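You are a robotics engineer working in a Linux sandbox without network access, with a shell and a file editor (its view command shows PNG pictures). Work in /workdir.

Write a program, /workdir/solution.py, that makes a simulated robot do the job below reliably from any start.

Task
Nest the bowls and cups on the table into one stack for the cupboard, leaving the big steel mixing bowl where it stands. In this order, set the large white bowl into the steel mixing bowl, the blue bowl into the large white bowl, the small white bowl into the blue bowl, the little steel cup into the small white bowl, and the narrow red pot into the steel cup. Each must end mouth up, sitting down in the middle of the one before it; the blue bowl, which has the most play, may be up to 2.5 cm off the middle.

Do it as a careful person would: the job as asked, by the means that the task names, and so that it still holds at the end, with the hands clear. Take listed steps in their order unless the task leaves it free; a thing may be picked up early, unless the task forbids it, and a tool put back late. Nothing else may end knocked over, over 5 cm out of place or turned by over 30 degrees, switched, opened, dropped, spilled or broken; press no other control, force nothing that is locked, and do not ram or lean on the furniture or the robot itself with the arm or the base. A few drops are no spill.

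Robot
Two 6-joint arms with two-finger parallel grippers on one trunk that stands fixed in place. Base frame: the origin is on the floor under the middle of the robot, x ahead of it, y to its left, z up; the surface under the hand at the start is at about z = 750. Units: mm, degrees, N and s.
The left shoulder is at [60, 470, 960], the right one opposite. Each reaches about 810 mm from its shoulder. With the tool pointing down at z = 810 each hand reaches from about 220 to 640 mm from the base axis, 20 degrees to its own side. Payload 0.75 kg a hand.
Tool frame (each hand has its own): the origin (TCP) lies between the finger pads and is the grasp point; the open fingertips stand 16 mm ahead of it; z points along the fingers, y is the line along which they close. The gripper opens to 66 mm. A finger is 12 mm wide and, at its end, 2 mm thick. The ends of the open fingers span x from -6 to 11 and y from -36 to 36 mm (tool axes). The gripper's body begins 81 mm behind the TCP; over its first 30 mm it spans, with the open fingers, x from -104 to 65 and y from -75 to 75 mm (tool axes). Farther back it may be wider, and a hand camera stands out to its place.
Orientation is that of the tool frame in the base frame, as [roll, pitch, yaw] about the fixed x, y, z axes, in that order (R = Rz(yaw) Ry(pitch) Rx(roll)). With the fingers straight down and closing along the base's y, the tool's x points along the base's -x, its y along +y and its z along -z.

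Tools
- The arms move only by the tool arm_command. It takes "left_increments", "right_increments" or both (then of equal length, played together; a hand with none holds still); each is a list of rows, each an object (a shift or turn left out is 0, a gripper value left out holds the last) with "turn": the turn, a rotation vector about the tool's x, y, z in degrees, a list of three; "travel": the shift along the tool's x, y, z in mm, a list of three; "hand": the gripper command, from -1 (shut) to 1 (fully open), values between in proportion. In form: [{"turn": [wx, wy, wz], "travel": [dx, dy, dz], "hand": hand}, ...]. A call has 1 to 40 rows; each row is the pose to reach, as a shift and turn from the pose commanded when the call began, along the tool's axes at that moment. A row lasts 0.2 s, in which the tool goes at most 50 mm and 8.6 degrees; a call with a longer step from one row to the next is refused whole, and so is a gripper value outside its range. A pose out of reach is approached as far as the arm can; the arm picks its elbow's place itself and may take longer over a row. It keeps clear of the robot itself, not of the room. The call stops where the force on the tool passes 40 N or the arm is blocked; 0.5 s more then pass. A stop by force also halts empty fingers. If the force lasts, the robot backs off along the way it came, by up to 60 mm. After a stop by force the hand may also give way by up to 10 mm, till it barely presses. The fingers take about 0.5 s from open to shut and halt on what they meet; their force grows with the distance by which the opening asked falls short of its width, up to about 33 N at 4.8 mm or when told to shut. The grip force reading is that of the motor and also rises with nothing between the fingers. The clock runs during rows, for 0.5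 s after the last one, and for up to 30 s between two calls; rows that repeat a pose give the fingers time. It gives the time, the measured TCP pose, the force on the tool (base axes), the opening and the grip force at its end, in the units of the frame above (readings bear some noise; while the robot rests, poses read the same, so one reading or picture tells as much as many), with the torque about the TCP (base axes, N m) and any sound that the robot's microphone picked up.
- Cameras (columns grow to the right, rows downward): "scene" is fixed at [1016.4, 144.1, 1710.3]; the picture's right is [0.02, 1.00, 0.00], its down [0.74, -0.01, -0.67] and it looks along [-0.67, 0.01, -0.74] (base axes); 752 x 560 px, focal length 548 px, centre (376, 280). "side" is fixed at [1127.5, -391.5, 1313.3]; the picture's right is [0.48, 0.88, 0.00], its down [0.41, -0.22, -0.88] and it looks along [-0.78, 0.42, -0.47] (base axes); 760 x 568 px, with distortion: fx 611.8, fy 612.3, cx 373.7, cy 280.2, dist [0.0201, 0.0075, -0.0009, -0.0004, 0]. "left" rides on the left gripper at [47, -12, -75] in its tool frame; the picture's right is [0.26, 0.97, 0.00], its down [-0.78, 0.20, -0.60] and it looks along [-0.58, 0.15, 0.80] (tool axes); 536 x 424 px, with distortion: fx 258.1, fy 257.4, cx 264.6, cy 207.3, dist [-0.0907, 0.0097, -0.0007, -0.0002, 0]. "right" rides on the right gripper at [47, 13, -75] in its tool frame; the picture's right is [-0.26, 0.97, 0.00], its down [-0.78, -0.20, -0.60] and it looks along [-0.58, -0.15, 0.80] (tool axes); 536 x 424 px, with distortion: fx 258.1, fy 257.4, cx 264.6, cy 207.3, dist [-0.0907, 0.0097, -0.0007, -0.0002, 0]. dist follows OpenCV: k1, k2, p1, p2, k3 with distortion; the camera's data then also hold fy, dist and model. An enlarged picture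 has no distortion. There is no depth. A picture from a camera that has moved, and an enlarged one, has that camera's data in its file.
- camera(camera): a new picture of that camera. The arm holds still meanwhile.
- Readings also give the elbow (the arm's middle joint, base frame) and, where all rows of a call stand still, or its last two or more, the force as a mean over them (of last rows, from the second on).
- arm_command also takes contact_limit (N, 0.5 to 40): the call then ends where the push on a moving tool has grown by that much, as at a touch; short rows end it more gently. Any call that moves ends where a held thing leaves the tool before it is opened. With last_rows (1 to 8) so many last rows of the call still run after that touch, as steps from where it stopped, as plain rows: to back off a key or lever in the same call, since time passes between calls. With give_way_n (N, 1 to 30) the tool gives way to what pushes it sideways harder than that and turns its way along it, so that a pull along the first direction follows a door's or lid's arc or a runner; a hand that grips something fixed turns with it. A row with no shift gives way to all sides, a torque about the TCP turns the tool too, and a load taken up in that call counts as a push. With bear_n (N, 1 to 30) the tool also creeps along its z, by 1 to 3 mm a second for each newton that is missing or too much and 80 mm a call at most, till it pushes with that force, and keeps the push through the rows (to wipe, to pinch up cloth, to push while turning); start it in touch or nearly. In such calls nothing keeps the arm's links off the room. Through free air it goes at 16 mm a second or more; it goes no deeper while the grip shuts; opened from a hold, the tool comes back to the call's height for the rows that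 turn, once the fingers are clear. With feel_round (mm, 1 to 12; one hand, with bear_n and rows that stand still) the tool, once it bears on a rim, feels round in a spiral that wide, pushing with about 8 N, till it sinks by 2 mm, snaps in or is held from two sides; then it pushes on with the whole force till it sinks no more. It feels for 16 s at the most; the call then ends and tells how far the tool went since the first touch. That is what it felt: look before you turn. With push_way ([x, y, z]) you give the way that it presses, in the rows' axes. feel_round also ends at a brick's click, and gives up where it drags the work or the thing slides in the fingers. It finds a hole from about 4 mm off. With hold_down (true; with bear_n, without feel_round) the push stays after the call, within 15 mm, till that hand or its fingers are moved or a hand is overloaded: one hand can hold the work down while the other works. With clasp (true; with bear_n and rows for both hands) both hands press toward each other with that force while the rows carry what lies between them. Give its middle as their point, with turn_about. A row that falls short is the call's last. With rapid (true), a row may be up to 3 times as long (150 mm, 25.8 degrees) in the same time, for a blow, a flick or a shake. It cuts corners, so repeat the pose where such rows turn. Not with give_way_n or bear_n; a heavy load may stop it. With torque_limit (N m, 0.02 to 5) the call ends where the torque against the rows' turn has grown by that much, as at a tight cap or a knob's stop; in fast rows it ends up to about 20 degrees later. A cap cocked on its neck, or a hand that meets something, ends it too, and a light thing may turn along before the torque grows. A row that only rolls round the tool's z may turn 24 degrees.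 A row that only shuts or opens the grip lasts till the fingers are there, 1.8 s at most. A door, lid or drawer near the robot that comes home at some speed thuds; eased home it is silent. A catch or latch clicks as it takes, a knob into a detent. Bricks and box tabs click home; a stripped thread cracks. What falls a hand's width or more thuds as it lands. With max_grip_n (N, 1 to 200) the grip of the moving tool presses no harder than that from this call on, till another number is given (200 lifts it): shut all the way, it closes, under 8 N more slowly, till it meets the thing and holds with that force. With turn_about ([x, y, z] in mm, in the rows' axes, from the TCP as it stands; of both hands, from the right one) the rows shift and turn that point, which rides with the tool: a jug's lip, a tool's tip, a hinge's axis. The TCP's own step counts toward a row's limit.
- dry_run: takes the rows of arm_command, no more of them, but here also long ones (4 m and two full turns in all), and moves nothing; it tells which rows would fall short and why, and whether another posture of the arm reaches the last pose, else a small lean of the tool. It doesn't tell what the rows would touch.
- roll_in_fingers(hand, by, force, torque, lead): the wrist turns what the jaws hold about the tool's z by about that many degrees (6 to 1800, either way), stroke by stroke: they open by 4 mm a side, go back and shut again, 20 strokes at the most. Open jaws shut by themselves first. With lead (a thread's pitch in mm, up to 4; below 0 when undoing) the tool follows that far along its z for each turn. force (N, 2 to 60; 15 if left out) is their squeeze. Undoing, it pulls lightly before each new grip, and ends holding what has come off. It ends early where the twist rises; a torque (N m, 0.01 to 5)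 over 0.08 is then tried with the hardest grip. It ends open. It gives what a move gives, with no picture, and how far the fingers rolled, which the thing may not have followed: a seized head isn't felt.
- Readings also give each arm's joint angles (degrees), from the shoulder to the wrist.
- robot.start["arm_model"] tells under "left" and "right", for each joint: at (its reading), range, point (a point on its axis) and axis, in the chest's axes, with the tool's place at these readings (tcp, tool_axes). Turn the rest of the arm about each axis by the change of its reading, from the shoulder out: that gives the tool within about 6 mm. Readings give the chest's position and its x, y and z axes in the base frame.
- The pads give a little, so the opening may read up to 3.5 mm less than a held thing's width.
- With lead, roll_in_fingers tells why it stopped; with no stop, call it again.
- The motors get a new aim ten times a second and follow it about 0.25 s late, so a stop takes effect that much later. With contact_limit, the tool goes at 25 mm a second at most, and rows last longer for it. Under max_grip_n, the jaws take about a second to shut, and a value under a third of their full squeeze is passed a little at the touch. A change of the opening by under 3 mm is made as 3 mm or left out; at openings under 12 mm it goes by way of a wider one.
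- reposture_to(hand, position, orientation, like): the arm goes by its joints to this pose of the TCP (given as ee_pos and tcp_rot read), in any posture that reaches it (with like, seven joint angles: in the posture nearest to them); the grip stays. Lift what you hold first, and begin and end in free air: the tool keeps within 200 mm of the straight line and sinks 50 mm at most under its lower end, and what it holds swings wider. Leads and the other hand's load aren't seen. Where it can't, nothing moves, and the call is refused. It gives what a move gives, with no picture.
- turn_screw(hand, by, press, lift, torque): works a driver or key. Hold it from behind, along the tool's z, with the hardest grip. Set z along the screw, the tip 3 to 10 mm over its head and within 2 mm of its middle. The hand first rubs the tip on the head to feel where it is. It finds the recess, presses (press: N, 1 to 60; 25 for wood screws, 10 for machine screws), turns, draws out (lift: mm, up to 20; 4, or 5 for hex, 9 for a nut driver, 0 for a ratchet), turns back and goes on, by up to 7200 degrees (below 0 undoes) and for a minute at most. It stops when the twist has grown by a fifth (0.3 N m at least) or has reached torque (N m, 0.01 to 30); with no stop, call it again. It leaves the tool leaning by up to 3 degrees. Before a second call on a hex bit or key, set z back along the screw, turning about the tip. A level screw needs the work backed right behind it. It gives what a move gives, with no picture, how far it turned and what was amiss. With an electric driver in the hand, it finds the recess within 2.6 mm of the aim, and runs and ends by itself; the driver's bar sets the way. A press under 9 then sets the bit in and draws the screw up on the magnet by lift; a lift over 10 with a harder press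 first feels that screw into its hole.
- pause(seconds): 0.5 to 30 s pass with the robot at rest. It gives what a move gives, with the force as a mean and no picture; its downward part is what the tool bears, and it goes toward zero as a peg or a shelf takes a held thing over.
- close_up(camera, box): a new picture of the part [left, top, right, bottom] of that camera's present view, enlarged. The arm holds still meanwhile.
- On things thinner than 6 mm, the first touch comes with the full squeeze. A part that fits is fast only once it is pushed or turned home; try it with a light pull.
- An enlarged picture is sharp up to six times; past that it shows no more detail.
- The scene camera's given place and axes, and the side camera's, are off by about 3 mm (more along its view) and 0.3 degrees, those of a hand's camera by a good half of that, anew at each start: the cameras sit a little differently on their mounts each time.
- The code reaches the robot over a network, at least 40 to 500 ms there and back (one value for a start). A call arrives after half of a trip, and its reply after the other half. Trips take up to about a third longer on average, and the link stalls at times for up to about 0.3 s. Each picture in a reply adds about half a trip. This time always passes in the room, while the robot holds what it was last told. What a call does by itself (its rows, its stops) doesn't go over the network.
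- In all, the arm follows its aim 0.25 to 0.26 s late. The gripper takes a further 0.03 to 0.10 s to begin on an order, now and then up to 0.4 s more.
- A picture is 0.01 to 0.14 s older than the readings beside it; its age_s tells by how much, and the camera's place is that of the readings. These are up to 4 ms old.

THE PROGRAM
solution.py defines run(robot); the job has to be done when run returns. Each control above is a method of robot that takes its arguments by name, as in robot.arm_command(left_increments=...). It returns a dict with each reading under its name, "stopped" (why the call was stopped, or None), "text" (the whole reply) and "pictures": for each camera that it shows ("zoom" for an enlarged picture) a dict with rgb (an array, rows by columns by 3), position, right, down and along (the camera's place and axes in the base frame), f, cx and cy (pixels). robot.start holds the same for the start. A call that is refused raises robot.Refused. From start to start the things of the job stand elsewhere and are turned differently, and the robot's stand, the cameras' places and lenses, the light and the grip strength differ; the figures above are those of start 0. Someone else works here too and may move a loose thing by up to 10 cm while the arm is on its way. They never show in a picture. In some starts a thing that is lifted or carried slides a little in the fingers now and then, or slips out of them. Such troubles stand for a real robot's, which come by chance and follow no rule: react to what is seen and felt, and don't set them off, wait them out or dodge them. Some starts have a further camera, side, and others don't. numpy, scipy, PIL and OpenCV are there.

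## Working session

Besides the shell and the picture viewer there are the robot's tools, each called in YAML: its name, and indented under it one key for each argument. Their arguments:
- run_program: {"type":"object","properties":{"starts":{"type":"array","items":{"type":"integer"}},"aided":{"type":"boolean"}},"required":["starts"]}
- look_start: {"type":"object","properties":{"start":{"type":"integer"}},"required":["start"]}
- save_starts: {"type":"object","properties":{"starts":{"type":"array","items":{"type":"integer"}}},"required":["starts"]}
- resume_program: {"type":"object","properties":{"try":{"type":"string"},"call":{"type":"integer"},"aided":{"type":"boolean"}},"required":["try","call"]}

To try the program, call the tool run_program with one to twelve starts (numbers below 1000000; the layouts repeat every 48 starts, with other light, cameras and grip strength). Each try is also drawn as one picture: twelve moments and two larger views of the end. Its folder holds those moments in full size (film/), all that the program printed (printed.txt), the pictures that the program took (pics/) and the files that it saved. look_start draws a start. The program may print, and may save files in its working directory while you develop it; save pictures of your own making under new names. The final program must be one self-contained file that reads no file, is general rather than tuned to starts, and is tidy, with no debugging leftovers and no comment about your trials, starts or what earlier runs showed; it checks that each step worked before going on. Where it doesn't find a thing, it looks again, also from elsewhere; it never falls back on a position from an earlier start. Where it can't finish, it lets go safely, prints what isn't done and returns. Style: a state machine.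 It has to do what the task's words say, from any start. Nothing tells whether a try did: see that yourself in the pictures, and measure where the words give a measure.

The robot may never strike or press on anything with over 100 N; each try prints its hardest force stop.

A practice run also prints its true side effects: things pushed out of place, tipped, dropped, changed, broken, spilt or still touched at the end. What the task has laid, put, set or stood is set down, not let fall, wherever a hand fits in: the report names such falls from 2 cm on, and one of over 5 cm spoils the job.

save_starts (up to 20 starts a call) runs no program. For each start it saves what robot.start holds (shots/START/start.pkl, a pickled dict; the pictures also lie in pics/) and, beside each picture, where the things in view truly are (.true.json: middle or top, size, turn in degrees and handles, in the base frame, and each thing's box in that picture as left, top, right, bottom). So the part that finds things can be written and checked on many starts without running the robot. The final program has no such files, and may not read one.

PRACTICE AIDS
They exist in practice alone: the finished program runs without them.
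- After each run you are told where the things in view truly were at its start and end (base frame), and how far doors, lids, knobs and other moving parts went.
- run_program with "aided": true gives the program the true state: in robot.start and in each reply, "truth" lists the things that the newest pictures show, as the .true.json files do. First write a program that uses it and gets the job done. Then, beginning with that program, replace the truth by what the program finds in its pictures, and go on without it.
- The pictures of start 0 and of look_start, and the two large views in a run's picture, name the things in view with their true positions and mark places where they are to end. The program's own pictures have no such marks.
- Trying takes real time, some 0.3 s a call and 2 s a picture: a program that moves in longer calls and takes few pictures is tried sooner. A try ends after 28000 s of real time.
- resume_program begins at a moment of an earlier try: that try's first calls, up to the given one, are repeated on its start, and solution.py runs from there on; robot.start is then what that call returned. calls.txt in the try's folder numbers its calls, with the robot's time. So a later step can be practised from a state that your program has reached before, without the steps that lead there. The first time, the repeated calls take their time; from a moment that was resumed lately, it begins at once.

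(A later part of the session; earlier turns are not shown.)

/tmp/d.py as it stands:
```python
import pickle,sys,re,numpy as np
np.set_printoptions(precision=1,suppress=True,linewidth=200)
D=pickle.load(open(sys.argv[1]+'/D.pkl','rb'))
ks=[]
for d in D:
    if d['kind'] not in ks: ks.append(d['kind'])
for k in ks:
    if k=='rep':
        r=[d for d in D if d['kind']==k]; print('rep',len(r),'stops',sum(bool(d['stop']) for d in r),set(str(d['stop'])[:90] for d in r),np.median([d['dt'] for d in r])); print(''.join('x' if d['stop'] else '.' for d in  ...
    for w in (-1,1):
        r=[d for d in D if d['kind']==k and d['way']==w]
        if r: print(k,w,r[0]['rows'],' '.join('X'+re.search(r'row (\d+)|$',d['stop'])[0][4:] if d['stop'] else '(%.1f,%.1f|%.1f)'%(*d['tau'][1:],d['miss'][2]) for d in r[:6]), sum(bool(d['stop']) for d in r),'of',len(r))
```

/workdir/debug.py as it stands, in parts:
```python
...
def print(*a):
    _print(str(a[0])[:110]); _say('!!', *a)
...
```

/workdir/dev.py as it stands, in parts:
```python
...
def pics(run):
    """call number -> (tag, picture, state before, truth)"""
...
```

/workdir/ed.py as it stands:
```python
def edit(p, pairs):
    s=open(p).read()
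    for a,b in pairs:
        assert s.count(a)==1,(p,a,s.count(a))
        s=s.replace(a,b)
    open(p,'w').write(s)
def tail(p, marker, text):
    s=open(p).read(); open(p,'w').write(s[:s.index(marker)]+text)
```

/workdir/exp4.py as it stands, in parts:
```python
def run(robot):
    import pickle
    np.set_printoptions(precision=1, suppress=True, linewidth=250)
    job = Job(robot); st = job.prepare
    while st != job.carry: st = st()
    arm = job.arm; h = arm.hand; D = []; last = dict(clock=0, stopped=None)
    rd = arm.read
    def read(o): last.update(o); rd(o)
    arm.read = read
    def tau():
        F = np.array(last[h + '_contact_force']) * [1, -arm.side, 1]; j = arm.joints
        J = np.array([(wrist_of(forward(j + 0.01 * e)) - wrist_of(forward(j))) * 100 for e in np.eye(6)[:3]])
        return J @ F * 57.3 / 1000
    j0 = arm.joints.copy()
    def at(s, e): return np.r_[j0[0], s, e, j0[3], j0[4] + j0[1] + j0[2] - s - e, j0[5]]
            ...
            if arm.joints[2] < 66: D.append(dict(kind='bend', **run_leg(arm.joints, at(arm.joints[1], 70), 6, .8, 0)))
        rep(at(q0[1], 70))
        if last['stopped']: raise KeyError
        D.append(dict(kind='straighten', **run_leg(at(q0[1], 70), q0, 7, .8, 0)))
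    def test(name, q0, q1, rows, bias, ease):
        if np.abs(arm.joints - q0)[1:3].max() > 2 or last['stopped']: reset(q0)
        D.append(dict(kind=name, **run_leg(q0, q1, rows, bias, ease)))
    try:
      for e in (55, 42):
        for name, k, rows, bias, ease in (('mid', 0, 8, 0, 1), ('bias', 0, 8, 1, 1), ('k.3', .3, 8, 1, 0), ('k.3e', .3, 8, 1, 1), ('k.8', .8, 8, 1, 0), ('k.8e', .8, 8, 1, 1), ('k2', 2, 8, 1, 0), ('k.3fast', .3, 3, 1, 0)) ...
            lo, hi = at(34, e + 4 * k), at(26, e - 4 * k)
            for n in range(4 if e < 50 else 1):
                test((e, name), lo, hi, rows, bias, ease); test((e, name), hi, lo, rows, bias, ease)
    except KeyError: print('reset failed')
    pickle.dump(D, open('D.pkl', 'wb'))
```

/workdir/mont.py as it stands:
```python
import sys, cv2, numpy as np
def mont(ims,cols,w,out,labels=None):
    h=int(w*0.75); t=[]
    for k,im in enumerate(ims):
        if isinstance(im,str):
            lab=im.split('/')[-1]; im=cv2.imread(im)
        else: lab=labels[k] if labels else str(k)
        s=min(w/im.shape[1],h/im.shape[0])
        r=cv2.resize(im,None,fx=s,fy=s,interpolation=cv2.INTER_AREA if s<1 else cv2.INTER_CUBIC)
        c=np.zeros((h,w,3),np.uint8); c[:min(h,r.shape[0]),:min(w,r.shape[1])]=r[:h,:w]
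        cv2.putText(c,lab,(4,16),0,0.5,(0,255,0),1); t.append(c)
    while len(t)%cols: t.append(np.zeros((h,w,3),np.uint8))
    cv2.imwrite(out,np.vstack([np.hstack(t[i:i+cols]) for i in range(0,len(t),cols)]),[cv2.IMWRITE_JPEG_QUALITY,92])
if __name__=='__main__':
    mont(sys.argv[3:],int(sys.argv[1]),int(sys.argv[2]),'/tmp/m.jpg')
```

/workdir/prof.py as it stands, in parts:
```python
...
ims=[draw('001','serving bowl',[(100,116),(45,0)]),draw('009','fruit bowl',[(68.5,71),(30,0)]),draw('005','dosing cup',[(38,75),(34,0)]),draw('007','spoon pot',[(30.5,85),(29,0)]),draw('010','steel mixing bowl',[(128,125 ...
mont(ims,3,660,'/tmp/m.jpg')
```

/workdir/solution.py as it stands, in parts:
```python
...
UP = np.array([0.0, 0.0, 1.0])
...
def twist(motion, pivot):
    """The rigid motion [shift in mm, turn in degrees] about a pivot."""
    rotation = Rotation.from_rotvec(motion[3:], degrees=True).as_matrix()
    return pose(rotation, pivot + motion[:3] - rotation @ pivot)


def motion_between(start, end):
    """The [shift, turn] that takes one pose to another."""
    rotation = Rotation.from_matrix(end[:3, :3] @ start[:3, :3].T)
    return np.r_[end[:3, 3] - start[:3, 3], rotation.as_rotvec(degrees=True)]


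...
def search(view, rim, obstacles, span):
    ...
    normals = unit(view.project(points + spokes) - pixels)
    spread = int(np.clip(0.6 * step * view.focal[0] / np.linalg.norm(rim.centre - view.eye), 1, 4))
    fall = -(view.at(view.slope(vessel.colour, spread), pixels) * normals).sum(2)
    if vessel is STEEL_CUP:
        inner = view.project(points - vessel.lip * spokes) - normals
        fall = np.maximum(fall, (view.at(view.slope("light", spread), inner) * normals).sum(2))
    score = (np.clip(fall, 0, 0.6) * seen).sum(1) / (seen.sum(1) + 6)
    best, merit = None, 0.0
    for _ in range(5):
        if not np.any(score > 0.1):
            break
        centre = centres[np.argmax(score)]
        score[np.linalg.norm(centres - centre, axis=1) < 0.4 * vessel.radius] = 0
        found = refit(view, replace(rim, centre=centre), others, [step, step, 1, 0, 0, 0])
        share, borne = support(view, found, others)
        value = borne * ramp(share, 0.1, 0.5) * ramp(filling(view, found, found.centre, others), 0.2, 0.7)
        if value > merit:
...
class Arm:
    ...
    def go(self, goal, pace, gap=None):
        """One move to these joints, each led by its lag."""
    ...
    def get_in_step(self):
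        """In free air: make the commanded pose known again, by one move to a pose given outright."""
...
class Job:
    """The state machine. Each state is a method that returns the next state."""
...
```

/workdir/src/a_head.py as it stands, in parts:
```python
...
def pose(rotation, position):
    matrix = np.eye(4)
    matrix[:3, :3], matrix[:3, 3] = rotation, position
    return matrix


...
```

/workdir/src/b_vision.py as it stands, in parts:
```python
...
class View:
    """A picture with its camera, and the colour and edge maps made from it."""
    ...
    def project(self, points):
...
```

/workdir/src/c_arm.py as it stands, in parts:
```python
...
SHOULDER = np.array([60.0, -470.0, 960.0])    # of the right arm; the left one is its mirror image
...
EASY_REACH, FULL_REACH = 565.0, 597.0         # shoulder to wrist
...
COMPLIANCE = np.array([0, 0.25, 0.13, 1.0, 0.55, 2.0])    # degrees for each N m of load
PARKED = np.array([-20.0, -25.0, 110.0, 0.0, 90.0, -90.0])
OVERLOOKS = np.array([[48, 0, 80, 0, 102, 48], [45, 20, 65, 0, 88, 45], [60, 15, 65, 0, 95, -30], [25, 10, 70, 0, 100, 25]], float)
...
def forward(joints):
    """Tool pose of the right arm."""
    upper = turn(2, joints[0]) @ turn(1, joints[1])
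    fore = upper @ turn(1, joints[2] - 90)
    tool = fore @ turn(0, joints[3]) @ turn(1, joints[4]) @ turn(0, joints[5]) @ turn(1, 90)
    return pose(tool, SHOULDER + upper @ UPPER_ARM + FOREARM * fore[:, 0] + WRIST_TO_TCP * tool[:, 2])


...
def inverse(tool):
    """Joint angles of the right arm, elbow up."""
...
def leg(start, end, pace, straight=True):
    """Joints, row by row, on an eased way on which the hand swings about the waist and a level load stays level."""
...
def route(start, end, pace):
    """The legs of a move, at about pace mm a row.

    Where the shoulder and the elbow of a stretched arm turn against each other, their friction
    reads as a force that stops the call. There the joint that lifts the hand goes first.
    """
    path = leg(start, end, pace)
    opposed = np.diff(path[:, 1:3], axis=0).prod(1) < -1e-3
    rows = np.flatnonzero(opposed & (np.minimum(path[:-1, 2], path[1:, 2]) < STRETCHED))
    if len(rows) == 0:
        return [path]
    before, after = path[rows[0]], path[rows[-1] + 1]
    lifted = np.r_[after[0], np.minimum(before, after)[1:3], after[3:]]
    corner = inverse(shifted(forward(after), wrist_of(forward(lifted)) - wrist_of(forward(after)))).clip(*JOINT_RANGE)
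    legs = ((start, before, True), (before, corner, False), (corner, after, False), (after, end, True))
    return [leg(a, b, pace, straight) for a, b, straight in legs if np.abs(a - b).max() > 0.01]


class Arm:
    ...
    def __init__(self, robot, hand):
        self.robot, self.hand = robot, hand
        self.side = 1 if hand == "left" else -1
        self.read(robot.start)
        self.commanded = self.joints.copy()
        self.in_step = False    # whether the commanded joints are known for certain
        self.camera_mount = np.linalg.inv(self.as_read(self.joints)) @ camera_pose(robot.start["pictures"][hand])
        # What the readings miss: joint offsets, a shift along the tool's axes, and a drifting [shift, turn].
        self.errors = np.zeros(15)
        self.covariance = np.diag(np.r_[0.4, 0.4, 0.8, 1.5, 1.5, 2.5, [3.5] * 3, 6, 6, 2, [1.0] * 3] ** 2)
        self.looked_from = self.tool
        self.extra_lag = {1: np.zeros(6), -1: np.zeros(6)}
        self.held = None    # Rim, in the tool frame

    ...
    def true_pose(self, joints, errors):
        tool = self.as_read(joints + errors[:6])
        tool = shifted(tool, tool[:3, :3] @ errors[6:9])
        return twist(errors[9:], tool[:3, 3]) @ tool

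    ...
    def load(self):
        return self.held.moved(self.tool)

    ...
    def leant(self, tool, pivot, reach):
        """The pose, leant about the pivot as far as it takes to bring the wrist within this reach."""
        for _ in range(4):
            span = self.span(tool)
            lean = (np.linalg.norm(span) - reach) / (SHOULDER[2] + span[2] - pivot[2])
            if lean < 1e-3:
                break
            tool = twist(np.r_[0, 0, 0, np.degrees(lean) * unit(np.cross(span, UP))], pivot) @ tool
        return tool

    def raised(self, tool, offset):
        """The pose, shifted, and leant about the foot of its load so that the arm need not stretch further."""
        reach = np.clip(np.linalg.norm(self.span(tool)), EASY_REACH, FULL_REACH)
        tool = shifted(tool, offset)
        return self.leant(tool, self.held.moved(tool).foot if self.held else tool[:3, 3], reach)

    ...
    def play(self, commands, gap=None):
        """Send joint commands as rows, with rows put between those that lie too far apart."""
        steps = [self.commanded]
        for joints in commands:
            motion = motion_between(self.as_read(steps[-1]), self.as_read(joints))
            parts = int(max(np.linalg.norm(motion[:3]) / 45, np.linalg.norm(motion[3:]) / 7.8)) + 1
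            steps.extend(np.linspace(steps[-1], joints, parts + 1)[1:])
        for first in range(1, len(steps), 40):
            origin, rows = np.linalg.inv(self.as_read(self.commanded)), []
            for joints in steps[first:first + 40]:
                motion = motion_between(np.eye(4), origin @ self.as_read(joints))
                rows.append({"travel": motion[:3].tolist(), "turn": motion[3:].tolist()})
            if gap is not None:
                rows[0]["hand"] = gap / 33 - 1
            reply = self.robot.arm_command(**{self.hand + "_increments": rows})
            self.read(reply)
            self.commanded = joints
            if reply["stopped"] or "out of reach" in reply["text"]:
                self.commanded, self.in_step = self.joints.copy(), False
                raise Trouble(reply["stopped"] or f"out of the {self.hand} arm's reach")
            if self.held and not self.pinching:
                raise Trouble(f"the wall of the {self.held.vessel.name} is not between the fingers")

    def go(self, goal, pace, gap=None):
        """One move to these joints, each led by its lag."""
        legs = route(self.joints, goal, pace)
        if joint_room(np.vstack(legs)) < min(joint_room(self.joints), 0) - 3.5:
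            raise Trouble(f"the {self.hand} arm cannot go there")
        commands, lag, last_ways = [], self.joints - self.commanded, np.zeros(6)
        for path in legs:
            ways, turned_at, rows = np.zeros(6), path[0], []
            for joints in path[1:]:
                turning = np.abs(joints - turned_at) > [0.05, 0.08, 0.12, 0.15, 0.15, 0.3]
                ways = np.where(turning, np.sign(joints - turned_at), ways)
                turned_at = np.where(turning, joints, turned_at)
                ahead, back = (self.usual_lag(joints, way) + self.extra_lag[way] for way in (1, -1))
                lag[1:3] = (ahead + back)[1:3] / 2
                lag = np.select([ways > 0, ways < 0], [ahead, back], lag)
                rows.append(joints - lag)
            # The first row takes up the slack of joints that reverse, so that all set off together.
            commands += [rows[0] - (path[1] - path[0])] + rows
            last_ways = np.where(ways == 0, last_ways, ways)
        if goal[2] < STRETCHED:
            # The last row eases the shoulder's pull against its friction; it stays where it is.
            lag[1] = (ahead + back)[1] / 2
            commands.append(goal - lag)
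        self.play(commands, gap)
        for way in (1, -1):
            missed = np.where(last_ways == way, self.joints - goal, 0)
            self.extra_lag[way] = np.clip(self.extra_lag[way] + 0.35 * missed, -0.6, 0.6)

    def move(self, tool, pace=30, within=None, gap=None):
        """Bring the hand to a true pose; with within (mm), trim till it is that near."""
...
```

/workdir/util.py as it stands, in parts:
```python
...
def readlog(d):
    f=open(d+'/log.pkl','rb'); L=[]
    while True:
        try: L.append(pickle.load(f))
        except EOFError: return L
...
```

run_program:
  starts: [28]
  aided: true

```text
start 28: the program ran to its end; ended at 133 s after 81 calls; force stops 4, the hardest at 40 N; side effects: serving bowl is still touched; picture: runs/021_start28/film.png
truly, at the start (base frame, mm): serving bowl middle [570.0, 210.0, 808.0], turned -90.0 degrees; mixing bowl top [530.0, -50.0, 754.0], turned -90.0 degrees; fruit bowl middle [550.0, -300.0, 786.0], turned -90.0 degrees; serving bowl top [570.0, 210.0, 761.0], turned -90.0 degrees; cereal bowl middle [302.0, 101.0, 785.0], turned -8.0 degrees; fruit bowl top [550.0, -300.0, 761.0], turned -90.0 degrees; dosing cup middle [307.0, -27.0, 788.0], turned 173.0 degrees; bowl top [302.0, 101.0, 761.0], turned -8.0 degrees; spoon pot middle [288.0, -210.0, 793.0], turned 16.0 degrees; grinder cup top [307.0, -27.0, 754.0], turned 173.0 degrees; steel mixing bowl middle [530.0, -50.0, 812.0], turned -90.0 degrees
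truly, at the end (base frame, mm): serving bowl middle [648.0, 188.0, 904.0], turned -96.0 degrees; mixing bowl top [530.0, -50.0, 754.0], turned -90.0 degrees; fruit bowl middle [550.0, -300.0, 786.0], turned -90.0 degrees; serving bowl top [643.0, 196.0, 858.0], turned -96.0 degrees; cereal bowl middle [302.0, 101.0, 785.0], turned -8.0 degrees; fruit bowl top [550.0, -300.0, 761.0], turned -90.0 degrees; dosing cup middle [307.0, -27.0, 788.0], turned 173.0 degrees; bowl top [302.0, 101.0, 761.0], turned -8.0 degrees; spoon pot middle [288.0, -210.0, 793.0], turned 16.0 degrees; grinder cup top [307.0, -27.0, 754.0], turned 173.0 degrees; succulent middle [910.0, 80.0, 802.0], turned -90.0 degrees; steel mixing bowl middle [530.0, -50.0, 812.0], turned -90.0 degrees; salt shaker middle [890.0, -40.0, 785.0], turned -90.0 degrees; chair middle [630.0, 262.0, 425.0], turned 0.0 degrees
```

```bash
cd /workdir && cat $(ls -d runs/*_start28 | tail -1)/o.txt | tr -s ' '
```

```text
at [24.1 53.7] 52.1
 [24.1 53.8] [2. 0.8] [2.3 3.9] [-17.4 6.8 -17.3]
 [24.1 53.3] [3. 1.1] [5.2 4.2] [ -6.9 2.9 -16.1]
 [24.1 52.3] [4. 0.9] [7.7 4.6] [ 1.9 0. -15.3]
 [22.9 51.7] [3.7 1.1] [7.3 4.4] [ 1.1 -0.9 -14.8]
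 [21.9 50.9] [3.7 1.1] [7.2 4.3] [ 1.2 -1.2 -14.6]
 [20.6 50.3] [3.4 1.3] [7. 4.2] [ 2.1 -0.9 -13.9]
 [19.3 50. ] [3.1 1.8] [7.8 4.7] [ 2.7 -0.4 -15.7]
 pause [19.2 50.1] [6.6 4. ]
at [29. 54.1] 66.2
 [29.2 53.9] [2.1 0.9] [3. 4.1] [-17.7 4.3 -15.9]
 [29.1 53.4] [3.1 1.3] [5.9 4.6] [ -7.8 2.1 -16.4]
 [29.1 52.7] [4. 1.4] [7.8 4.4] [ 2. -1. -14.6]
 [28.2 51.4] [4.2 0.8] [7.7 4.5] [ 1. -0.2 -15.2]
 [27.1 50.7] [4. 0.9] [7.9 4.6] [ 1.8 0.2 -15.3]
 [26. 50.1] [3.9 1.1] [7.4 4.4] [ 1.1 0.4 -15. ]
 [25.1 48.9] [4.1 0.7] [7.5 4.4] [ 1.8 -1.1 -14.6]
 pause [25.1 48.9] [7.8 4.6]
at [32.9 54.1] 80.4
 [32.9 54.4] [1.9 1.4] [2.8 3. ] [-10.6 3.6 -10.6]
 [33. 53.9] [2.9 1.8] [5.5 4.3] [ -9.1 2.5 -15. ]
 [33. 52.9] [4. 1.5] [8.2 4.7] [ 0.8 0.1 -15.6]
 [32.1 52.1] [4.1 1.5] [7.8 4.5] [ 0.4 -0.7 -15.1]
 [31. 51.3] [3.9 1.5] [8.1 4.7] [ 0.9 -0.3 -15.6]
 [30. 50.4] [3.9 1.4] [8.2 4.6] [ 1.8 -1.1 -15.3]
 [28.8 50. ] [3.7 1.9] [8.3 4.8] [ 1.8 -0.1 -15.9]
 pause [28.7 49.9] [8. 4.6]
at [37.3 53.3] 94.7
 [37.3 53.4] [2.3 0.4] [3.6 2.1] [-0.7 0.4 -7.1]
 [37.4 53. ] [3.4 0.8] [6.1 4.6] [ -9. 3.5 -15.2]
 [37.4 52.4] [4.4 1. ] [8.5 4.7] [ 1.8 0.4 -15.5]
 [37.3 51.5] [5.3 0.9] [11. 4.9] [ 10.6 -4.3 -16.2]
 [37.3 50.5] [6.3 0.8] [13.7 5.2] [ 21.8 -7.9 -16.5]
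stopped in row 1 (left hand): the force on the tool passed its limit a
 [37.3 50.4] [0. 0.] [0.5 0.2] [ 0.8 0.1 -0.7]
 pause [37.3 50.4] [0.6 0.1]
at [43.8 54.6] 109.1
 [43.9 54.5] [4.9 1.5] [2.6 3.6] [-18.5 6.5 -9.4]
 [43.9 54.1] [5.9 1.9] [6.1 4.5] [ -9.8 3. -13.7]
 [43.9 53.4] [7. 2.] [9. 4.7] [ 1.1 -1.2 -16. ]
 [44. 52.3] [8. 1.7] [11.3 5.1] [ 9. -3.8 -18.1]
 [44. 52.] [9. 2.2] [14.6 5.3] [ 22.8 -9.7 -20.2]
 [44. 50.7] [10.1 1.8] [16.9 5.7] [ 31.3 -11.5 -21.7]
stopped in row 1 (left hand): the force on the tool passed its limit a
 [44.1 50.1] [0. 0.] [-0.2 0.4] [-4.9 1.9 -1. ]
 pause [44.1 50.1] [-0.2 0.4]
at [44.2 47.2] 122.7
 [44.3 46.9] [1.1 0.5] [3. 3.9] [-22.6 7.5 -12.6]
 [44.4 45.9] [2.2 0.3] [5.3 4.2] [-13.3 3.9 -13.8]
 [44.3 45.6] [3.1 0.7] [8.7 4.7] [ -0.6 -0.5 -15.8]
 [44.4 44.9] [4.2 0.8] [10.9 4.8] [ 12.1 -3.7 -15.7]
 [44.5 44.3] [5.3 1.1] [14.8 5.6] [ 25.6 -8.5 -18.1]
stopped in row 1 (left hand): the force on the tool passed its limit a
 [44.4 43.6] [0. 0.] [0. 0.2] [-1.9 -0.6 -0.6]
 pause [44.4 43.6] [0.2 0.1]
```

```bash
cd /workdir && python3 - <<'E'
s=open('exp4.py').read()
s=s.replace("while st != job.carry: st = st()\n    arm = job.arm;","arm = job.arms[1]; arm.get_in_step(); arm.go(np.array([0,20,80,0,60,-90.]),40);")
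s=s.replace("for e in (55, 42):","for e in (34, 28):").replace("at(34, e + 4 * k), at(26, e - 4 * k)","at(50, e + 4 * k), at(42, e - 4 * k)").replace(", ('k2', 2, 8, 1, 0)","").replace("< 66","< 56").replace("70)","60)").replace("('k.3fast', .3, 3, 1, 0)","('k.3fast', .3, 4, 1, 0),('k.3faste', .3, 4, 1, 1),('biasfast', 0, 4, 1, 1)").replace("range(4 if e < 50 else 1)","range(5)")
open('exp6.py','w').write(s)
E
cat src/*.py exp6.py > solution.py; sed -i "s/else '(%.1f,%.1f|%.1f)'%(\*d\['tau'\]\[1:\],d\['miss'\]\[2\])/else '.'/" /tmp/d.py
```

```text
(no output)
```

run_program:
  starts: [10]
  aided: true

```text
start 10: the program ran to its end; ended at 463 s after 202 calls; force stops 0; side effects: none; picture: runs/022_start10/film.png
truly, at the start (base frame, mm): serving bowl middle [570.0, 260.0, 808.0], turned -90.0 degrees; mixing bowl top [530.0, 0.0, 754.0], turned -90.0 degrees; fruit bowl middle [550.0, -250.0, 786.0], turned -90.0 degrees; serving bowl top [570.0, 260.0, 761.0], turned -90.0 degrees; cereal bowl middle [301.0, 215.0, 785.0], turned 8.0 degrees; fruit bowl top [550.0, -250.0, 761.0], turned -90.0 degrees; dosing cup middle [303.0, -39.0, 788.0], turned -57.0 degrees; bowl top [301.0, 215.0, 761.0], turned 8.0 degrees; spoon pot middle [329.0, -210.0, 793.0], turned 70.0 degrees; grinder cup top [303.0, -39.0, 754.0], turned -57.0 degrees; steel mixing bowl middle [530.0, 0.0, 812.0], turned -90.0 degrees
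truly, at the end (base frame, mm): serving bowl middle [570.0, 260.0, 808.0], turned -90.0 degrees; mixing bowl top [530.0, 0.0, 754.0], turned -90.0 degrees; fruit bowl middle [550.0, -250.0, 786.0], turned -90.0 degrees; serving bowl top [570.0, 260.0, 761.0], turned -90.0 degrees; cereal bowl middle [301.0, 215.0, 785.0], turned 8.0 degrees; fruit bowl top [550.0, -250.0, 761.0], turned -90.0 degrees; dosing cup middle [303.0, -39.0, 788.0], turned -57.0 degrees; bowl top [301.0, 215.0, 761.0], turned 8.0 degrees; spoon pot middle [329.0, -210.0, 793.0], turned 70.0 degrees; grinder cup top [303.0, -39.0, 754.0], turned -57.0 degrees; lid middle [900.0, -90.0, 893.0], turned -90.0 degrees
```

```bash
cd /workdir && python3 /tmp/d.py $(ls -d runs/*_start10 | tail -1)
```

```text
rep 7 stops 0 {'None'} 0.9000000000000341
.......
straighten -1 8 . . . . . . 0 of 7
(34, 'mid') -1 10 . . . . . 0 of 5
(34, 'mid') 1 10 . . . . . 0 of 5
(34, 'bias') -1 10 . . . . . 0 of 5
(34, 'bias') 1 10 . . . . . 0 of 5
(34, 'k.3') -1 9 . . . . . 0 of 5
(34, 'k.3') 1 9 . . . . . 0 of 5
(34, 'k.3e') -1 10 . . . . . 0 of 5
(34, 'k.3e') 1 10 . . . . . 0 of 5
bend 1 7 . . . . . . 0 of 6
(34, 'k.8') -1 9 . . . . . 0 of 5
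(34, 'k.8') 1 9 . . . . . 0 of 5
(34, 'k.8e') -1 10 . . . . . 0 of 5
(34, 'k.8e') 1 10 . . . . . 0 of 5
(34, 'k.3fast') -1 5 . . . . . 0 of 5
(34, 'k.3fast') 1 5 . . . . . 0 of 5
(34, 'k.3faste') -1 6 . . . . . 0 of 5
(34, 'k.3faste') 1 6 . . . . . 0 of 5
(34, 'biasfast') -1 6 . . . . . 0 of 5
(34, 'biasfast') 1 6 . . . . . 0 of 5
(28, 'mid') -1 10 . . . . . 0 of 5
(28, 'mid') 1 10 . . . . . 0 of 5
(28, 'bias') -1 10 . . . . . 0 of 5
(28, 'bias') 1 10 . . . . . 0 of 5
(28, 'k.3') -1 9 . . . . . 0 of 5
(28, 'k.3') 1 9 . . . . . 0 of 5
(28, 'k.3e') -1 10 . . . . . 0 of 5
(28, 'k.3e') 1 10 . . . . . 0 of 5
(28, 'k.8') -1 9 . . . . . 0 of 5
(28, 'k.8') 1 9 . . . . . 0 of 5
(28, 'k.8e') -1 10 . . . . . 0 of 5
(28, 'k.8e') 1 10 . . . . . 0 of 5
(28, 'k.3fast') -1 5 . . . . . 0 of 5
(28, 'k.3fast') 1 5 . . . . . 0 of 5
(28, 'k.3faste') -1 6 . . . . . 0 of 5
(28, 'k.3faste') 1 6 . . . . . 0 of 5
(28, 'biasfast') -1 6 . . . . . 0 of 5
(28, 'biasfast') 1 6 . . . . . 0 of 5
```

```bash
cd /workdir && cat > t_rows.py <<'E'
from dev import *
np.set_printoptions(precision=1)
run,h=sys.argv[1:3]; ns=list(map(int,sys.argv[3:]))
n=-1; m=np.diag([1,-1 if h=='left' else 1,1,1])
for name,tag,k,o in readlog(run):
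    if name=='state': continue
    n+=1
    if n in ns:
        c0=j-[0,1.5,0.4,0,0,0]; T0=m@forward(c0)@m
        J=np.array([inverse(m@T0@pose(Rot.from_rotvec(r['turn'],degrees=True).as_matrix(),r['travel'])@m)-c0 for r in k[h+'_increments']])
        print(n,tag,(o['stopped'] or '')[:18],'from',j); print(J[:,1]); print(J[:,2])
    if h+'_ee_pos' in o:
        j=inverse(m@pose(Rot.from_euler('xyz',o[h+'_tcp_rot'],degrees=True).as_matrix(),o[h+'_ee_pos'])@m)
        if n in ns: print('   to',j)
E
python3 t_rows.py runs/017_start10 right 121 122 124 126 128 130 150 151; python3 t_rows.py runs/016_start26 left 119; python3 - <<'E'
import pickle,numpy as np
np.set_printoptions(precision=1,suppress=True,linewidth=200)
D=pickle.load(open('runs/022_start10/D.pkl','rb'))
for k in ((28,'mid'),(34,'mid'),(28,'k.3'),(28,'k.8')): print(k,[tuple(d['tau'][1:].round(1).tolist()) for d in D if d['kind']==k])
E
```

```text
121 lower  from [  44.    48.5   34.1   -7.5   74.6 -156. ]
[1.5 2.1 3.4 4.3 4.4 3.  3.  3.  4.4 5.5 6.6 6.7 5.3]
[-0.7 -0.1  0.7  1.   1.  -0.1 -0.4 -0.4  0.2  0.3  0.4  0.4  0.3]
   to [  43.6   54.3   33.3   -7.5   72.4 -155.6]
122 lower stopped in row 5 ( from [  43.6   54.3   33.3   -7.5   72.4 -155.6]
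[-1.2 -1.3 -1.3  0.  -0.  -0.  -0.  -0.  -0.  -0. ]
[-1.3 -1.3 -1.3 -1.   0.3  0.4  0.2  0.2  0.3  0.3]
   to [  44.    54.2   33.7   -7.1   72.3 -155.7]
124 lift stopped in row 3 ( from [  43.9   54.1   33.9   -7.    72.1 -155.7]
[-3.6 -4.3 -5.8 -7.3 -8.2 -8.3 -6.8 -6.8 -6.8 -8.2 -9.1 -9.2 -7.8]
[0.2 0.2 0.3 0.3 0.4 0.4 0.5 1.5 1.6 1.2 1.  1.  1. ]
   to [  44.    52.2   34.5   -7.    71.9 -155.6]
126 put_back stopped in row 3 ( from [  44.    52.3   34.4   -6.9   72.1 -155.6]
[-3.3 -4.  -5.2 -6.  -6.1 -4.7 -4.7 -4.7 -6.1 -7.1 -7.2 -5.8]
[-0.3 -0.2 -0.2 -0.2 -0.2  0.   0.7  0.7  0.5  0.6  0.6  0.5]
   to [  43.9   51.    35.    -6.7   71.8 -155.8]
128 lift stopped in row 3 ( from [  43.9   50.9   35.1   -6.7   71.8 -155.7]
[-3.5 -4.1 -5.3 -6.1 -6.1 -4.7 -4.7 -4.7 -6.1 -6.2 -6.2 -4.8]
[0.1 0.1 0.1 0.2 0.2 0.3 0.8 0.9 0.7 0.7 0.7 0.7]
   to [  43.9   49.8   35.2   -6.7   71.5 -155.7]
130 lift  from [  43.9   50.1   34.9   -6.7   71.7 -155.7]
[-3.2 -3.9 -4.7 -4.7 -3.3 -3.3 -3.3 -3.3 -3.4 -3.4 -3.4]
[-0.4 -0.3 -0.3 -0.3 -0.1  0.2  0.2  0.   0.   0.   0. ]
   to [  43.9   47.8   35.6   -6.7   71.2 -155.7]
150 release  from [  43.2   57.5   36.2   -5.9   67.4 -160.3]
[-1.3 -1.5 -1.9 -2.5 -3.1 -3.5 -3.7 -3.8 -2.4 -2.4 -2.4 -3.8 -4.1 -4.5 -4.8 -4.9 -3.5]
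[-0.2 -0.2 -0.2 -0.2 -0.2 -0.2 -0.2 -0.2  0.2  0.6  0.6  0.2  0.2  0.2  0.1  0.1  0.1]
   to [  43.2   53.9   36.8   -6.1   67.9 -160.3]
151 inspect stopped in row 10  from [  43.2   53.9   36.8   -6.1   67.9 -160.3]
[-1.3 -2.8 -4.4 -4.6 -3.2 -3.2 -3.2 -4.5 -5.7 -5.8 -4.4]
[0.3 0.3 0.3 0.3 0.6 1.2 1.3 1.  0.9 0.9 0.9]
   to [  43.2   49.6   37.8   -5.6   68.4 -160.7]
119 lower stopped in row 5 ( from [  41.2   59.5   33.   -10.    65.4 -127. ]
[-0.8 -1.2 -1.3 -0.1 -0.1 -0.1 -0.1]
[-1.2 -1.2 -1.2 -1.   0.1  0.2  0.2]
   to [  41.3   59.3   32.5   -9.8   66.3 -126.7]
(28, 'mid') [(1.8, -0.5), (-0.8, 0.9), (-0.5, -0.2), (1.1, -0.5), (0.9, 0.3), (1.2, -0.6), (2.2, 0.6), (-0.3, 1.0), (2.7, -0.2), (-1.2, -0.0)]
(34, 'mid') [(2.9, -0.0), (0.4, -0.0), (1.9, 1.7), (-1.1, 1.0), (1.1, 1.5), (-0.5, 0.9), (2.6, 1.0), (0.3, 0.4), (1.9, -1.0), (-0.5, 1.0)]
(28, 'k.3') [(4.2, 1.5), (-3.0, -0.7), (4.5, 2.5), (-1.9, -1.4), (4.0, 2.2), (-2.9, -1.9), (3.8, 2.2), (-3.3, -2.1), (4.9, 2.8), (-2.7, -1.8)]
(28, 'k.8') [(4.1, 2.3), (-2.3, -1.7), (4.9, 2.2), (-2.7, -1.9), (3.9, 2.1), (-2.8, -1.5), (4.6, 2.5), (-2.5, -1.7), (4.7, 2.5), (-2.4, -1.7)]
```

```bash
cd /workdir && cp -r src src_v2 && python3 - <<'E'
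from ed import *
edit('src/c_arm.py',[
("    path = leg(start, end, pace)\n","    path = leg(start, end, pace, straight=max(start[2], end[2]) > 54)\n"),
('''        for _ in range(4):
            span = self.span(tool)
            lean = (np.linalg.norm(span) - reach) / (SHOULDER[2] + span[2] - pivot[2])
            if lean < 1e-3:
                break
''','''        for _ in range(3 if np.linalg.norm(self.span(tool)) > reach else 0):
            span = self.span(tool)
            lean = (np.linalg.norm(span) - reach) / (SHOULDER[2] + span[2] - pivot[2])
'''),
("EASY_REACH, FULL_REACH)\n","EASY_REACH, FULL_REACH) + offset[2] / 70\n"),
('''                lag[1:3] = (ahead + back)[1:3] / 2
''','''                # Of shoulder and elbow, the one that rests pulls a little the way that the other turns.
                lag[1:3] = ((ahead + back) / 2 + 0.3 * ways[1:3].sum() * (ahead - back))[1:3]
'''),
('''            missed = np.where(last_ways == way, self.joints - goal, 0)
            self.extra_lag[way] = np.clip(self.extra_lag[way] + 0.35 * missed, -0.6, 0.6)
''','''            gain = np.select([last_ways == way, last_ways == -way], [0.4, 0.25])
            self.extra_lag[way] = np.clip(self.extra_lag[way] + gain * (self.joints - goal), -0.8, 0.8)
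'''),
('''                self.commanded, self.in_step = self.joints.copy(), False
''','''                self.commanded, self.in_step = self.joints - IDLE_LAG, False
'''),
("        self.commanded = self.joints.copy()\n","        self.commanded = self.joints - IDLE_LAG\n"),
("PARKED =","IDLE_LAG = np.array([0, 1.5, 0.4, 0, 0, 0])               # reading less command of joints that don't pull\nPARKED ="),
])
E
cat > exp7.py <<'E'

def run(robot):
    rng = np.random.default_rng(1); job = Job(robot); arm = job.arms[1]; out = open('o.txt', 'w')
    np.set_printoptions(precision=1, suppress=True)
    for e in (31, 35, 42):
        n = {k: [0, 0] for k in ('down', 'trim', 'up')}; miss = []
        for rep in range(7):
            try:
                arm.go(np.array([0, 20, 80, 0, 60, -90.]), 40); arm.get_in_step()
                base = arm.true_pose(np.array([0, 53, e, -8, 72, -150.]), arm.errors)
                arm.move(arm.raised(base, 130 * UP), 25)
            except Trouble as t: print('setup', str(t)[:50], arm.joints, file=out); continue
            for kind, hgt, pace in (('down', 45, 15), ('trim', 45, 15), ('down', 6, 6), *[('trim', 6, 6)] * 6, ('down', -3, 4), ('up', 35, 5), ('up', 90, 20)):
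                goal = arm.raised(twist(rng.normal(size=6) * [1, 1, 1, .3, .3, .3], base[:3, 3]) @ base, hgt * UP)
                n[kind][1] += 1
                try: arm.move(goal, pace); miss.append(motion_between(goal, arm.tool))
                except Trouble as t: n[kind][0] += 1
        print(e, n, np.sqrt(np.mean(np.square(miss), 0)), file=out, flush=True)
E
cat src_v2/*.py exp7.py > /tmp/old.py; cat src/*.py exp7.py > /tmp/new.py
python3 - <<'E'
open('/workdir/solution.py','w').write(f'''
import sys, types
def run(robot):
    for name, src in (("old", {open('/tmp/old.py').read()!r}), ("new", {open('/tmp/new.py').read()!r})):
        m = types.ModuleType(name); sys.modules[name] = m
        exec(src.replace("o.txt", name + ".txt").replace("rng = np.random.default_rng(1); job = Job(robot); arm = job.arms[1];", "rng = np.random.default_rng(1); job = Job(robot); arm = job.arms[1]; arm.read(robot.pause(seconds=1));"), m.__dict__); m.run(robot)
''')
E
```

```text
(no output)
```

run_program:
  starts: [10]
  aided: true

```text
start 10: the program crashed; ended at 946 s after 310 calls; force stops 21, the hardest at 40 N; side effects: none; picture: runs/023_start10/film.png
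truly, at the start (base frame, mm): serving bowl middle [570.0, 260.0, 808.0], turned -90.0 degrees; mixing bowl top [530.0, 0.0, 754.0], turned -90.0 degrees; fruit bowl middle [550.0, -250.0, 786.0], turned -90.0 degrees; serving bowl top [570.0, 260.0, 761.0], turned -90.0 degrees; cereal bowl middle [301.0, 215.0, 785.0], turned 8.0 degrees; fruit bowl top [550.0, -250.0, 761.0], turned -90.0 degrees; dosing cup middle [303.0, -39.0, 788.0], turned -57.0 degrees; bowl top [301.0, 215.0, 761.0], turned 8.0 degrees; spoon pot middle [329.0, -210.0, 793.0], turned 70.0 degrees; grinder cup top [303.0, -39.0, 754.0], turned -57.0 degrees; steel mixing bowl middle [530.0, 0.0, 812.0], turned -90.0 degrees
truly, at the end (base frame, mm): serving bowl middle [570.0, 260.0, 808.0], turned -90.0 degrees; mixing bowl top [530.0, 0.0, 754.0], turned -90.0 degrees; fruit bowl middle [550.0, -250.0, 786.0], turned -90.0 degrees; serving bowl top [570.0, 260.0, 761.0], turned -90.0 degrees; cereal bowl middle [301.0, 215.0, 785.0], turned 8.0 degrees; fruit bowl top [550.0, -250.0, 761.0], turned -90.0 degrees; dosing cup middle [303.0, -39.0, 788.0], turned -57.0 degrees; bowl top [301.0, 215.0, 761.0], turned 8.0 degrees; spoon pot middle [329.0, -210.0, 793.0], turned 70.0 degrees; grinder cup top [303.0, -39.0, 754.0], turned -57.0 degrees
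Traceback (most recent call last):
  File "solution.py", line 6, in run
    exec(src.replace("o.txt", name + ".txt").replace("rng = np.random.default_rng(1); job = Job(robot); arm = job.arms[1];", "rng = np.random.default_rng(1); job = Job(robot); arm = job.arms[1]; arm.read(robot.pause(seconds=1));"), m.__dict__); m.run(robot)
                                                                                                                                                                                                                                                     ~~~~~^^^^^^^
  File "<string>", line 1323, in run
  File "<string>", line 707, in go
  File "<string>", line 674, in play
Refused: row 1 steps farther than a row can; nothing moved
```

```bash
cd /workdir && tail -n 20 $(ls -d runs/*_start10 | tail -1)/{old,new}.txt
```

```text
==> runs/023_start10/old.txt <==
31 {'down': [0, 21], 'trim': [6, 49], 'up': [7, 14]} [1.  0.9 7.7 0.1 0.8 0.2]
35 {'down': [0, 21], 'trim': [5, 49], 'up': [3, 14]} [0.9 0.8 6.8 0.1 0.7 0.2]
42 {'down': [0, 21], 'trim': [0, 49], 'up': [0, 14]} [1.  0.6 2.4 0.1 0.3 0.2]

==> runs/023_start10/new.txt <==
```

```bash
cd /workdir && cp /tmp/new.py solution.py
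```

```text
(no output)
```

run_program:
  starts: [10]
  aided: true

```text
start 10: the program ran to its end; ended at 900 s after 298 calls; force stops 4, the hardest at 40 N; side effects: none; picture: runs/024_start10/film.png
truly, at the start (base frame, mm): serving bowl middle [570.0, 260.0, 808.0], turned -90.0 degrees; mixing bowl top [530.0, 0.0, 754.0], turned -90.0 degrees; fruit bowl middle [550.0, -250.0, 786.0], turned -90.0 degrees; serving bowl top [570.0, 260.0, 761.0], turned -90.0 degrees; cereal bowl middle [301.0, 215.0, 785.0], turned 8.0 degrees; fruit bowl top [550.0, -250.0, 761.0], turned -90.0 degrees; dosing cup middle [303.0, -39.0, 788.0], turned -57.0 degrees; bowl top [301.0, 215.0, 761.0], turned 8.0 degrees; spoon pot middle [329.0, -210.0, 793.0], turned 70.0 degrees; grinder cup top [303.0, -39.0, 754.0], turned -57.0 degrees; steel mixing bowl middle [530.0, 0.0, 812.0], turned -90.0 degrees
truly, at the end (base frame, mm): serving bowl middle [570.0, 260.0, 808.0], turned -90.0 degrees; mixing bowl top [530.0, 0.0, 754.0], turned -90.0 degrees; fruit bowl middle [550.0, -250.0, 786.0], turned -90.0 degrees; serving bowl top [570.0, 260.0, 761.0], turned -90.0 degrees; cereal bowl middle [301.0, 215.0, 785.0], turned 8.0 degrees; fruit bowl top [550.0, -250.0, 761.0], turned -90.0 degrees; dosing cup middle [303.0, -39.0, 788.0], turned -57.0 degrees; bowl top [301.0, 215.0, 761.0], turned 8.0 degrees; spoon pot middle [329.0, -210.0, 793.0], turned 70.0 degrees; grinder cup top [303.0, -39.0, 754.0], turned -57.0 degrees
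```

```bash
cd /workdir && tail -n 20 $(ls -d runs/*_start10 | tail -1)/o.txt; cut -c1-160 runs/017_start11/dbg.txt | awk '/choose steel/{p=1} p' | grep -v "STACK\|^!!" | head -64
```

```text
31 {'down': [0, 21], 'trim': [1, 49], 'up': [0, 14]} [1.  0.8 3.5 0.1 0.4 0.2]
35 {'down': [1, 21], 'trim': [2, 49], 'up': [0, 14]} [1.  0.8 3.3 0.1 0.4 0.2]
42 {'down': [0, 21], 'trim': [0, 49], 'up': [0, 14]} [1.  0.6 2.9 0.1 0.3 0.2]
== choose steel cup call 115 t=214.3
 pinch right 18 24 [0.6 -0.8 -0. ]
== approach steel cup call 115 t=214.3
 116 go r [253. -28. 942.] [67. 17. 91. -5. 54. -151.] miss [-1.7 -2.4 -2.5 -0.3 0.2 -0.1] F 17
 117 look r corr [6. -1.3 -0.8 0.6 0.1 0.7] 0:0.1/0.60 4:0.8/1.00 0.3s
 118 go r [255. -25. 855.] [68. 25. 98. -7. 41. -147.] miss [-0.1 -0. -0.8 -0.2 0.2 0.2] F 7
 119 look r corr [-0.2 0.1 0.6 0. -0. -0. ] 4:0.7/1.00 0.3s
 120 go r [252. -23. 816.] [68. 29. 99. -9. 35. -145.] miss [-1.7 -0. -0.2 -0.3 -0. 0.2] F 7
 121 look r corr [0.3 0.6 0.1 -0.1 -0.2 -0. ] 4:0.7/0.98 0.3s
== grip steel cup call 121 t=230.7
 123 look r corr [0. 0. 0. 0. 0. 0.] 4:0.5/1.00 0.1s
 held [6. -35.7 -6.6] [17.3 -2.9] gap 3.1 mid [232.1 7.4 788. ] ax [-0.4 -0.3] err [-3.9 -5.6 0. ] T.tilt 0
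== lift steel cup call 123 t=232.4
 TEXT 124 arm_command ['stopped in row 9 (right hand): the held thing left the tool; the commanded pose is now the measured one']
 124 go r [252. -21. 924.] [68. 19. 92. -6. 51. -148.] miss [0.2 0.3 -43.2 0.1 -0. -0.3] F 3
== recover steel cup call 124 t=235.7
 127 go r [254. -22. 974.] [68. 16. 88. -5. 58. -150.] miss [1.4 0.9 10.3 1.2 -0.4 -0.3] F 10
 129 go r [279. -559. 1084.] [-20. -25. 110. 0. 90. -90.] miss [-1.1 0.5 0.3 0.2 0.3 0. ] F 8
== inspect steel cup call 129 t=249.5
== survey steel cup call 131 t=249.5
 135 go l [286. 207. 1113.] [47. 1. 80. 1. 102. 47.] miss [5.1 1.6 -4.6 -0.2 1. -0.2] F 20
 136 look l corr [0.6 -2. 0.4 -0.4 -0.1 -0.1] 0:0.4/0.95 1:0.2/1.00 0.2s
 137 go l [301. 548. 1088.] [-20. -24. 109. -0. 90. -90.] miss [5.5 2.7 -1.8 0.1 0.3 0.1] F 14
 138 go r [293. -221. 1113.] [48. 0. 80. 0. 102. 48.] miss [0.8 0.7 0.8 0.2 -0.1 0. ] F 20
 139 look r corr [0.9 3.1 2.3 0.2 -0.5 -1.1] 0:0.2/0.91 5:1.0/0.98 1:0.3/1.00 2:0.3/0.73 3:0.3/1.00 0.2s
 140 go r [280. -558. 1088.] [-20. -25. 110. 0. 90. -90.] miss [-0.7 -0.4 1.7 -0. -0.3 0.2] F 13
 141 go l [391. 122. 1052.] [45. 20. 65. 1. 88. 45.] miss [0. -0.1 -2.8 0.1 0.8 -0. ] F 10
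 142 look l corr [2.3 0.1 -0.5 0.1 0.1 0.3] 0:0.6/0.57 1:0.8/1.00 2:0.8/0.98 3:0.8/1.00 0.3s
 143 go l [300. 547. 1086.] [-20. -24. 110. -0. 90. -90.] miss [3.1 1.6 -2.8 0.1 0.4 0. ] F 14
 144 go r [398. -136. 1053.] [45. 20. 65. -0. 88. 45.] miss [-2.2 0.5 2.4 0. -0.1 -0.2] F 19
 145 look r corr [1.8 4.5 -1.7 -0.4 0.3 0. ] 0:0.5/0.71 1:0.6/1.00 2:0.6/0.95 3:0.8/1.00 0.3s
 146 go r [283. -555. 1086.] [-20. -25. 110. -0. 90. -90.] miss [0.5 -0.8 0.7 -0.2 -0.2 0. ] F 13
 147 go l [274. 81. 1094.] [60. 14. 66. 1. 95. -30.] miss [-0.7 2.2 1.2 -0.5 0.5 -0. ] F 6
 148 look l corr [-1.1 -0.3 0.2 -0.3 0.2 -0.5] 0:0.7/0.66 5:1.0/0.79 1:0.7/1.00 2:0.6/0.82 3:0.7/1.00 0.4s
 149 go l [299. 547. 1085.] [-20. -24. 110. -0. 90. -90.] miss [2.6 0.5 -3.8 0. 0.8 0. ] F 14
 150 go r [286. -82. 1085.] [60. 15. 66. -0. 95. -30.] miss [-0.2 -1.4 -2.5 -0.3 0.1 0. ] F 8
 151 look r corr [-2.5 -2.9 1. 0.1 0.2 -0. ] 0:0.8/0.66 1:0.8/1.00 2:0.7/0.86 3:0.8/1.00 0.2s
 152 go r [281. -557. 1088.] [-20. -25. 110. -0. 90. -90.] miss [-1. -0.2 1.9 -0.2 -0.2 0.2] F 14
 153 go l [426. 290. 1098.] [25. 11. 70. 0. 100. 25.] miss [1.1 0.2 -4.1 0.1 0.8 -0.1] F 22
 154 look l corr [1.1 1. -2.2 0.2 -0.1 0. ] 0:0.2/1.00 1:0.2/1.00 2:0.8/0.67 3:0.9/1.00 0.3s
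 155 go l [301. 550. 1084.] [-20. -24. 110. -1. 90. -90.] miss [3.5 2.1 -2.9 0.4 0.5 -0.2] F 15
 156 go r [427. -304. 1097.] [25. 10. 71. 0. 99. 25.] miss [-0.1 -0.1 -1.7 0.1 -0.1 0.2] F 21
 157 look r corr [2. 1.5 0.3 -0.1 0.2 -0.2] 0:0.2/1.00 1:0.2/1.00 2:0.4/0.61 3:0.4/1.00 0.3s
 158 go r [284. -556. 1086.] [-20. -25. 110. -0. 90. -90.] miss [0.6 -0.7 -0.5 -0. -0.1 -0.3] F 14
== recover steel cup call 158 t=343.8
== inspect steel cup call 159 t=346.1
== survey steel cup call 161 t=346.1
 165 go l [288. 207. 1113.] [47. 0. 80. 1. 102. 47.] miss [3.7 2.7 -1.6 -0.2 0.6 -0.1] F 19
 166 look l corr [-1.1 0.3 0.7 -0.2 0. -0. ] 0:0.4/0.87 1:0.2/1.00 0.2s
 167 go l [299. 549. 1084.] [-20. -24. 110. -0. 90. -90.] miss [2.3 1.3 -3.6 0.1 0.8 0. ] F 16
 168 go r [297. -216. 1116.] [48. -0. 80. -0. 102. 48.] miss [0.7 -0.7 2.1 -0. -0.2 0. ] F 13
 169 look r corr [-1.7 -2.1 1.4 0. -0.5 0.2] 0:0.2/0.91 5:1.0/0.98 1:0.3/1.00 2:0.3/0.75 3:0.3/1.00 0.4s
 170 go r [282. -556. 1088.] [-20. -25. 110. -0. 90. -89.] miss [-0.6 1.7 0. -0. 0.2 -0.1] F 14
 171 go l [391. 124. 1055.] [45. 20. 65. 1. 88. 45.] miss [-1.6 0.5 1.8 -0.4 0.4 -0.2] F 2
 172 look l corr [1. -0.4 0.3 0.2 -0.1 0.2] 0:0.6/0.62 1:0.8/1.00 2:0.8/0.97 3:0.8/1.00 0.3s
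 173 go l [300. 551. 1084.] [-20. -24. 110. -0. 90. -90.] miss [2.4 3.1 -3.8 0.2 0.6 0.3] F 14
 174 go r [400. -135. 1052.] [45. 20. 65. -0. 88. 45.] miss [-0.8 -0.2 0.2 -0.3 0. 0.2] F 17
 175 look r corr [1.4 2.7 -2.4 -0.2 0.1 0. ] 0:0.5/0.70 1:0.6/1.00 2:0.6/0.95 3:0.8/1.00 0.2s
 176 go r [285. -554. 1085.] [-20. -25. 110. -0. 90. -90.] miss [0.6 1.2 -0.7 0. 0.1 -0.1] F 13
 177 go l [274. 80. 1093.] [60. 15. 65. 1. 95. -30.] miss [-0. 1.4 1.4 -0.5 0.4 0.1] F 18
 178 look l corr [-0.5 -0.3 0.9 -0.2 0.1 -0.3] 0:0.8/0.65 5:1.0/0.81 1:0.7/1.00 2:0.7/0.83 3:0.7/1.00 0.4s
 179 go l [300. 548. 1086.] [-20. -24. 110. -0. 90. -90.] miss [2.7 0.5 -2.9 -0.2 0.9 0. ] F 13
 180 go r [285. -81. 1089.] [60. 15. 65. -0. 95. -30.] miss [0.1 0.4 1.7 0.4 -0.2 -0.3] F 1
 181 look r corr [-1.5 -1.1 0.6 0.2 0.2 0.1] 0:0.8/0.67 1:0.8/1.00 2:0.7/0.80 3:0.8/1.00 0.3s
```

```bash
cd /workdir && ls runs/017_start11/pics | tail -50 | grep png | tr '\n' ' '; cat > /tmp/a.py <<'E'
import sys; sys.path.insert(0,'/workdir')
from dev import *
P=pics('runs/017_start11'); ims=[]
for n in sorted(k for k in P if isinstance(k,int) and 129<k<158):
    tag,p,st,truth,c=P[n]
    t=[t for t in truth if t['name']=='dosing cup']
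    if t and c!='zoom':
        l,tp,r,b=t[0]['box'] if 'box' in t[0] else (0,0,0,0)
        u=View(p).project(np.array(t[0]['centre'])).astype(int); w=50 if c in('scene','side') else 90
        im=cv2.getRectSubPix(p['rgb'],(2*w,2*w),(float(u[0]),float(u[1])))
        im=cv2.resize(im[:,:,::-1],(300,300),interpolation=cv2.INTER_CUBIC); cv2.putText(im,f'{n} {c}',(5,20),0,.6,(0,255,0),2); ims.append(im); last=t[0]
print(last)
ims+= [0*ims[0]]*(-len(ims)%4)
cv2.imwrite('/tmp/m.jpg',np.vstack([np.hstack(ims[i:i+4]) for i in range(0,len(ims),4)]))
E
python3 /tmp/a.py
```

```text
159_zoom.png 160_scene.png 161_side.png 162_zoom.png 164_left.png 168_right.png 171_left.png 175_right.png 179_left.png 182_right.png 186_left.png 189_right.png 193_scene.png 194_zoom.png 195_scene.png 196_side.png 197_zoom.png 199_left.png 202_right.png 206_left.png 210_right.png 213_left.png 217_right.png 220_left.png 223_right.png {'name': 'dosing cup', 'centre': [326.0, -71.0, 786.0], 'size': [80.0, 76.0, 75.0], 'yaw': 46.0, 'tilt': 87, 'foot_top_z': [729.0, 842.0]}
```

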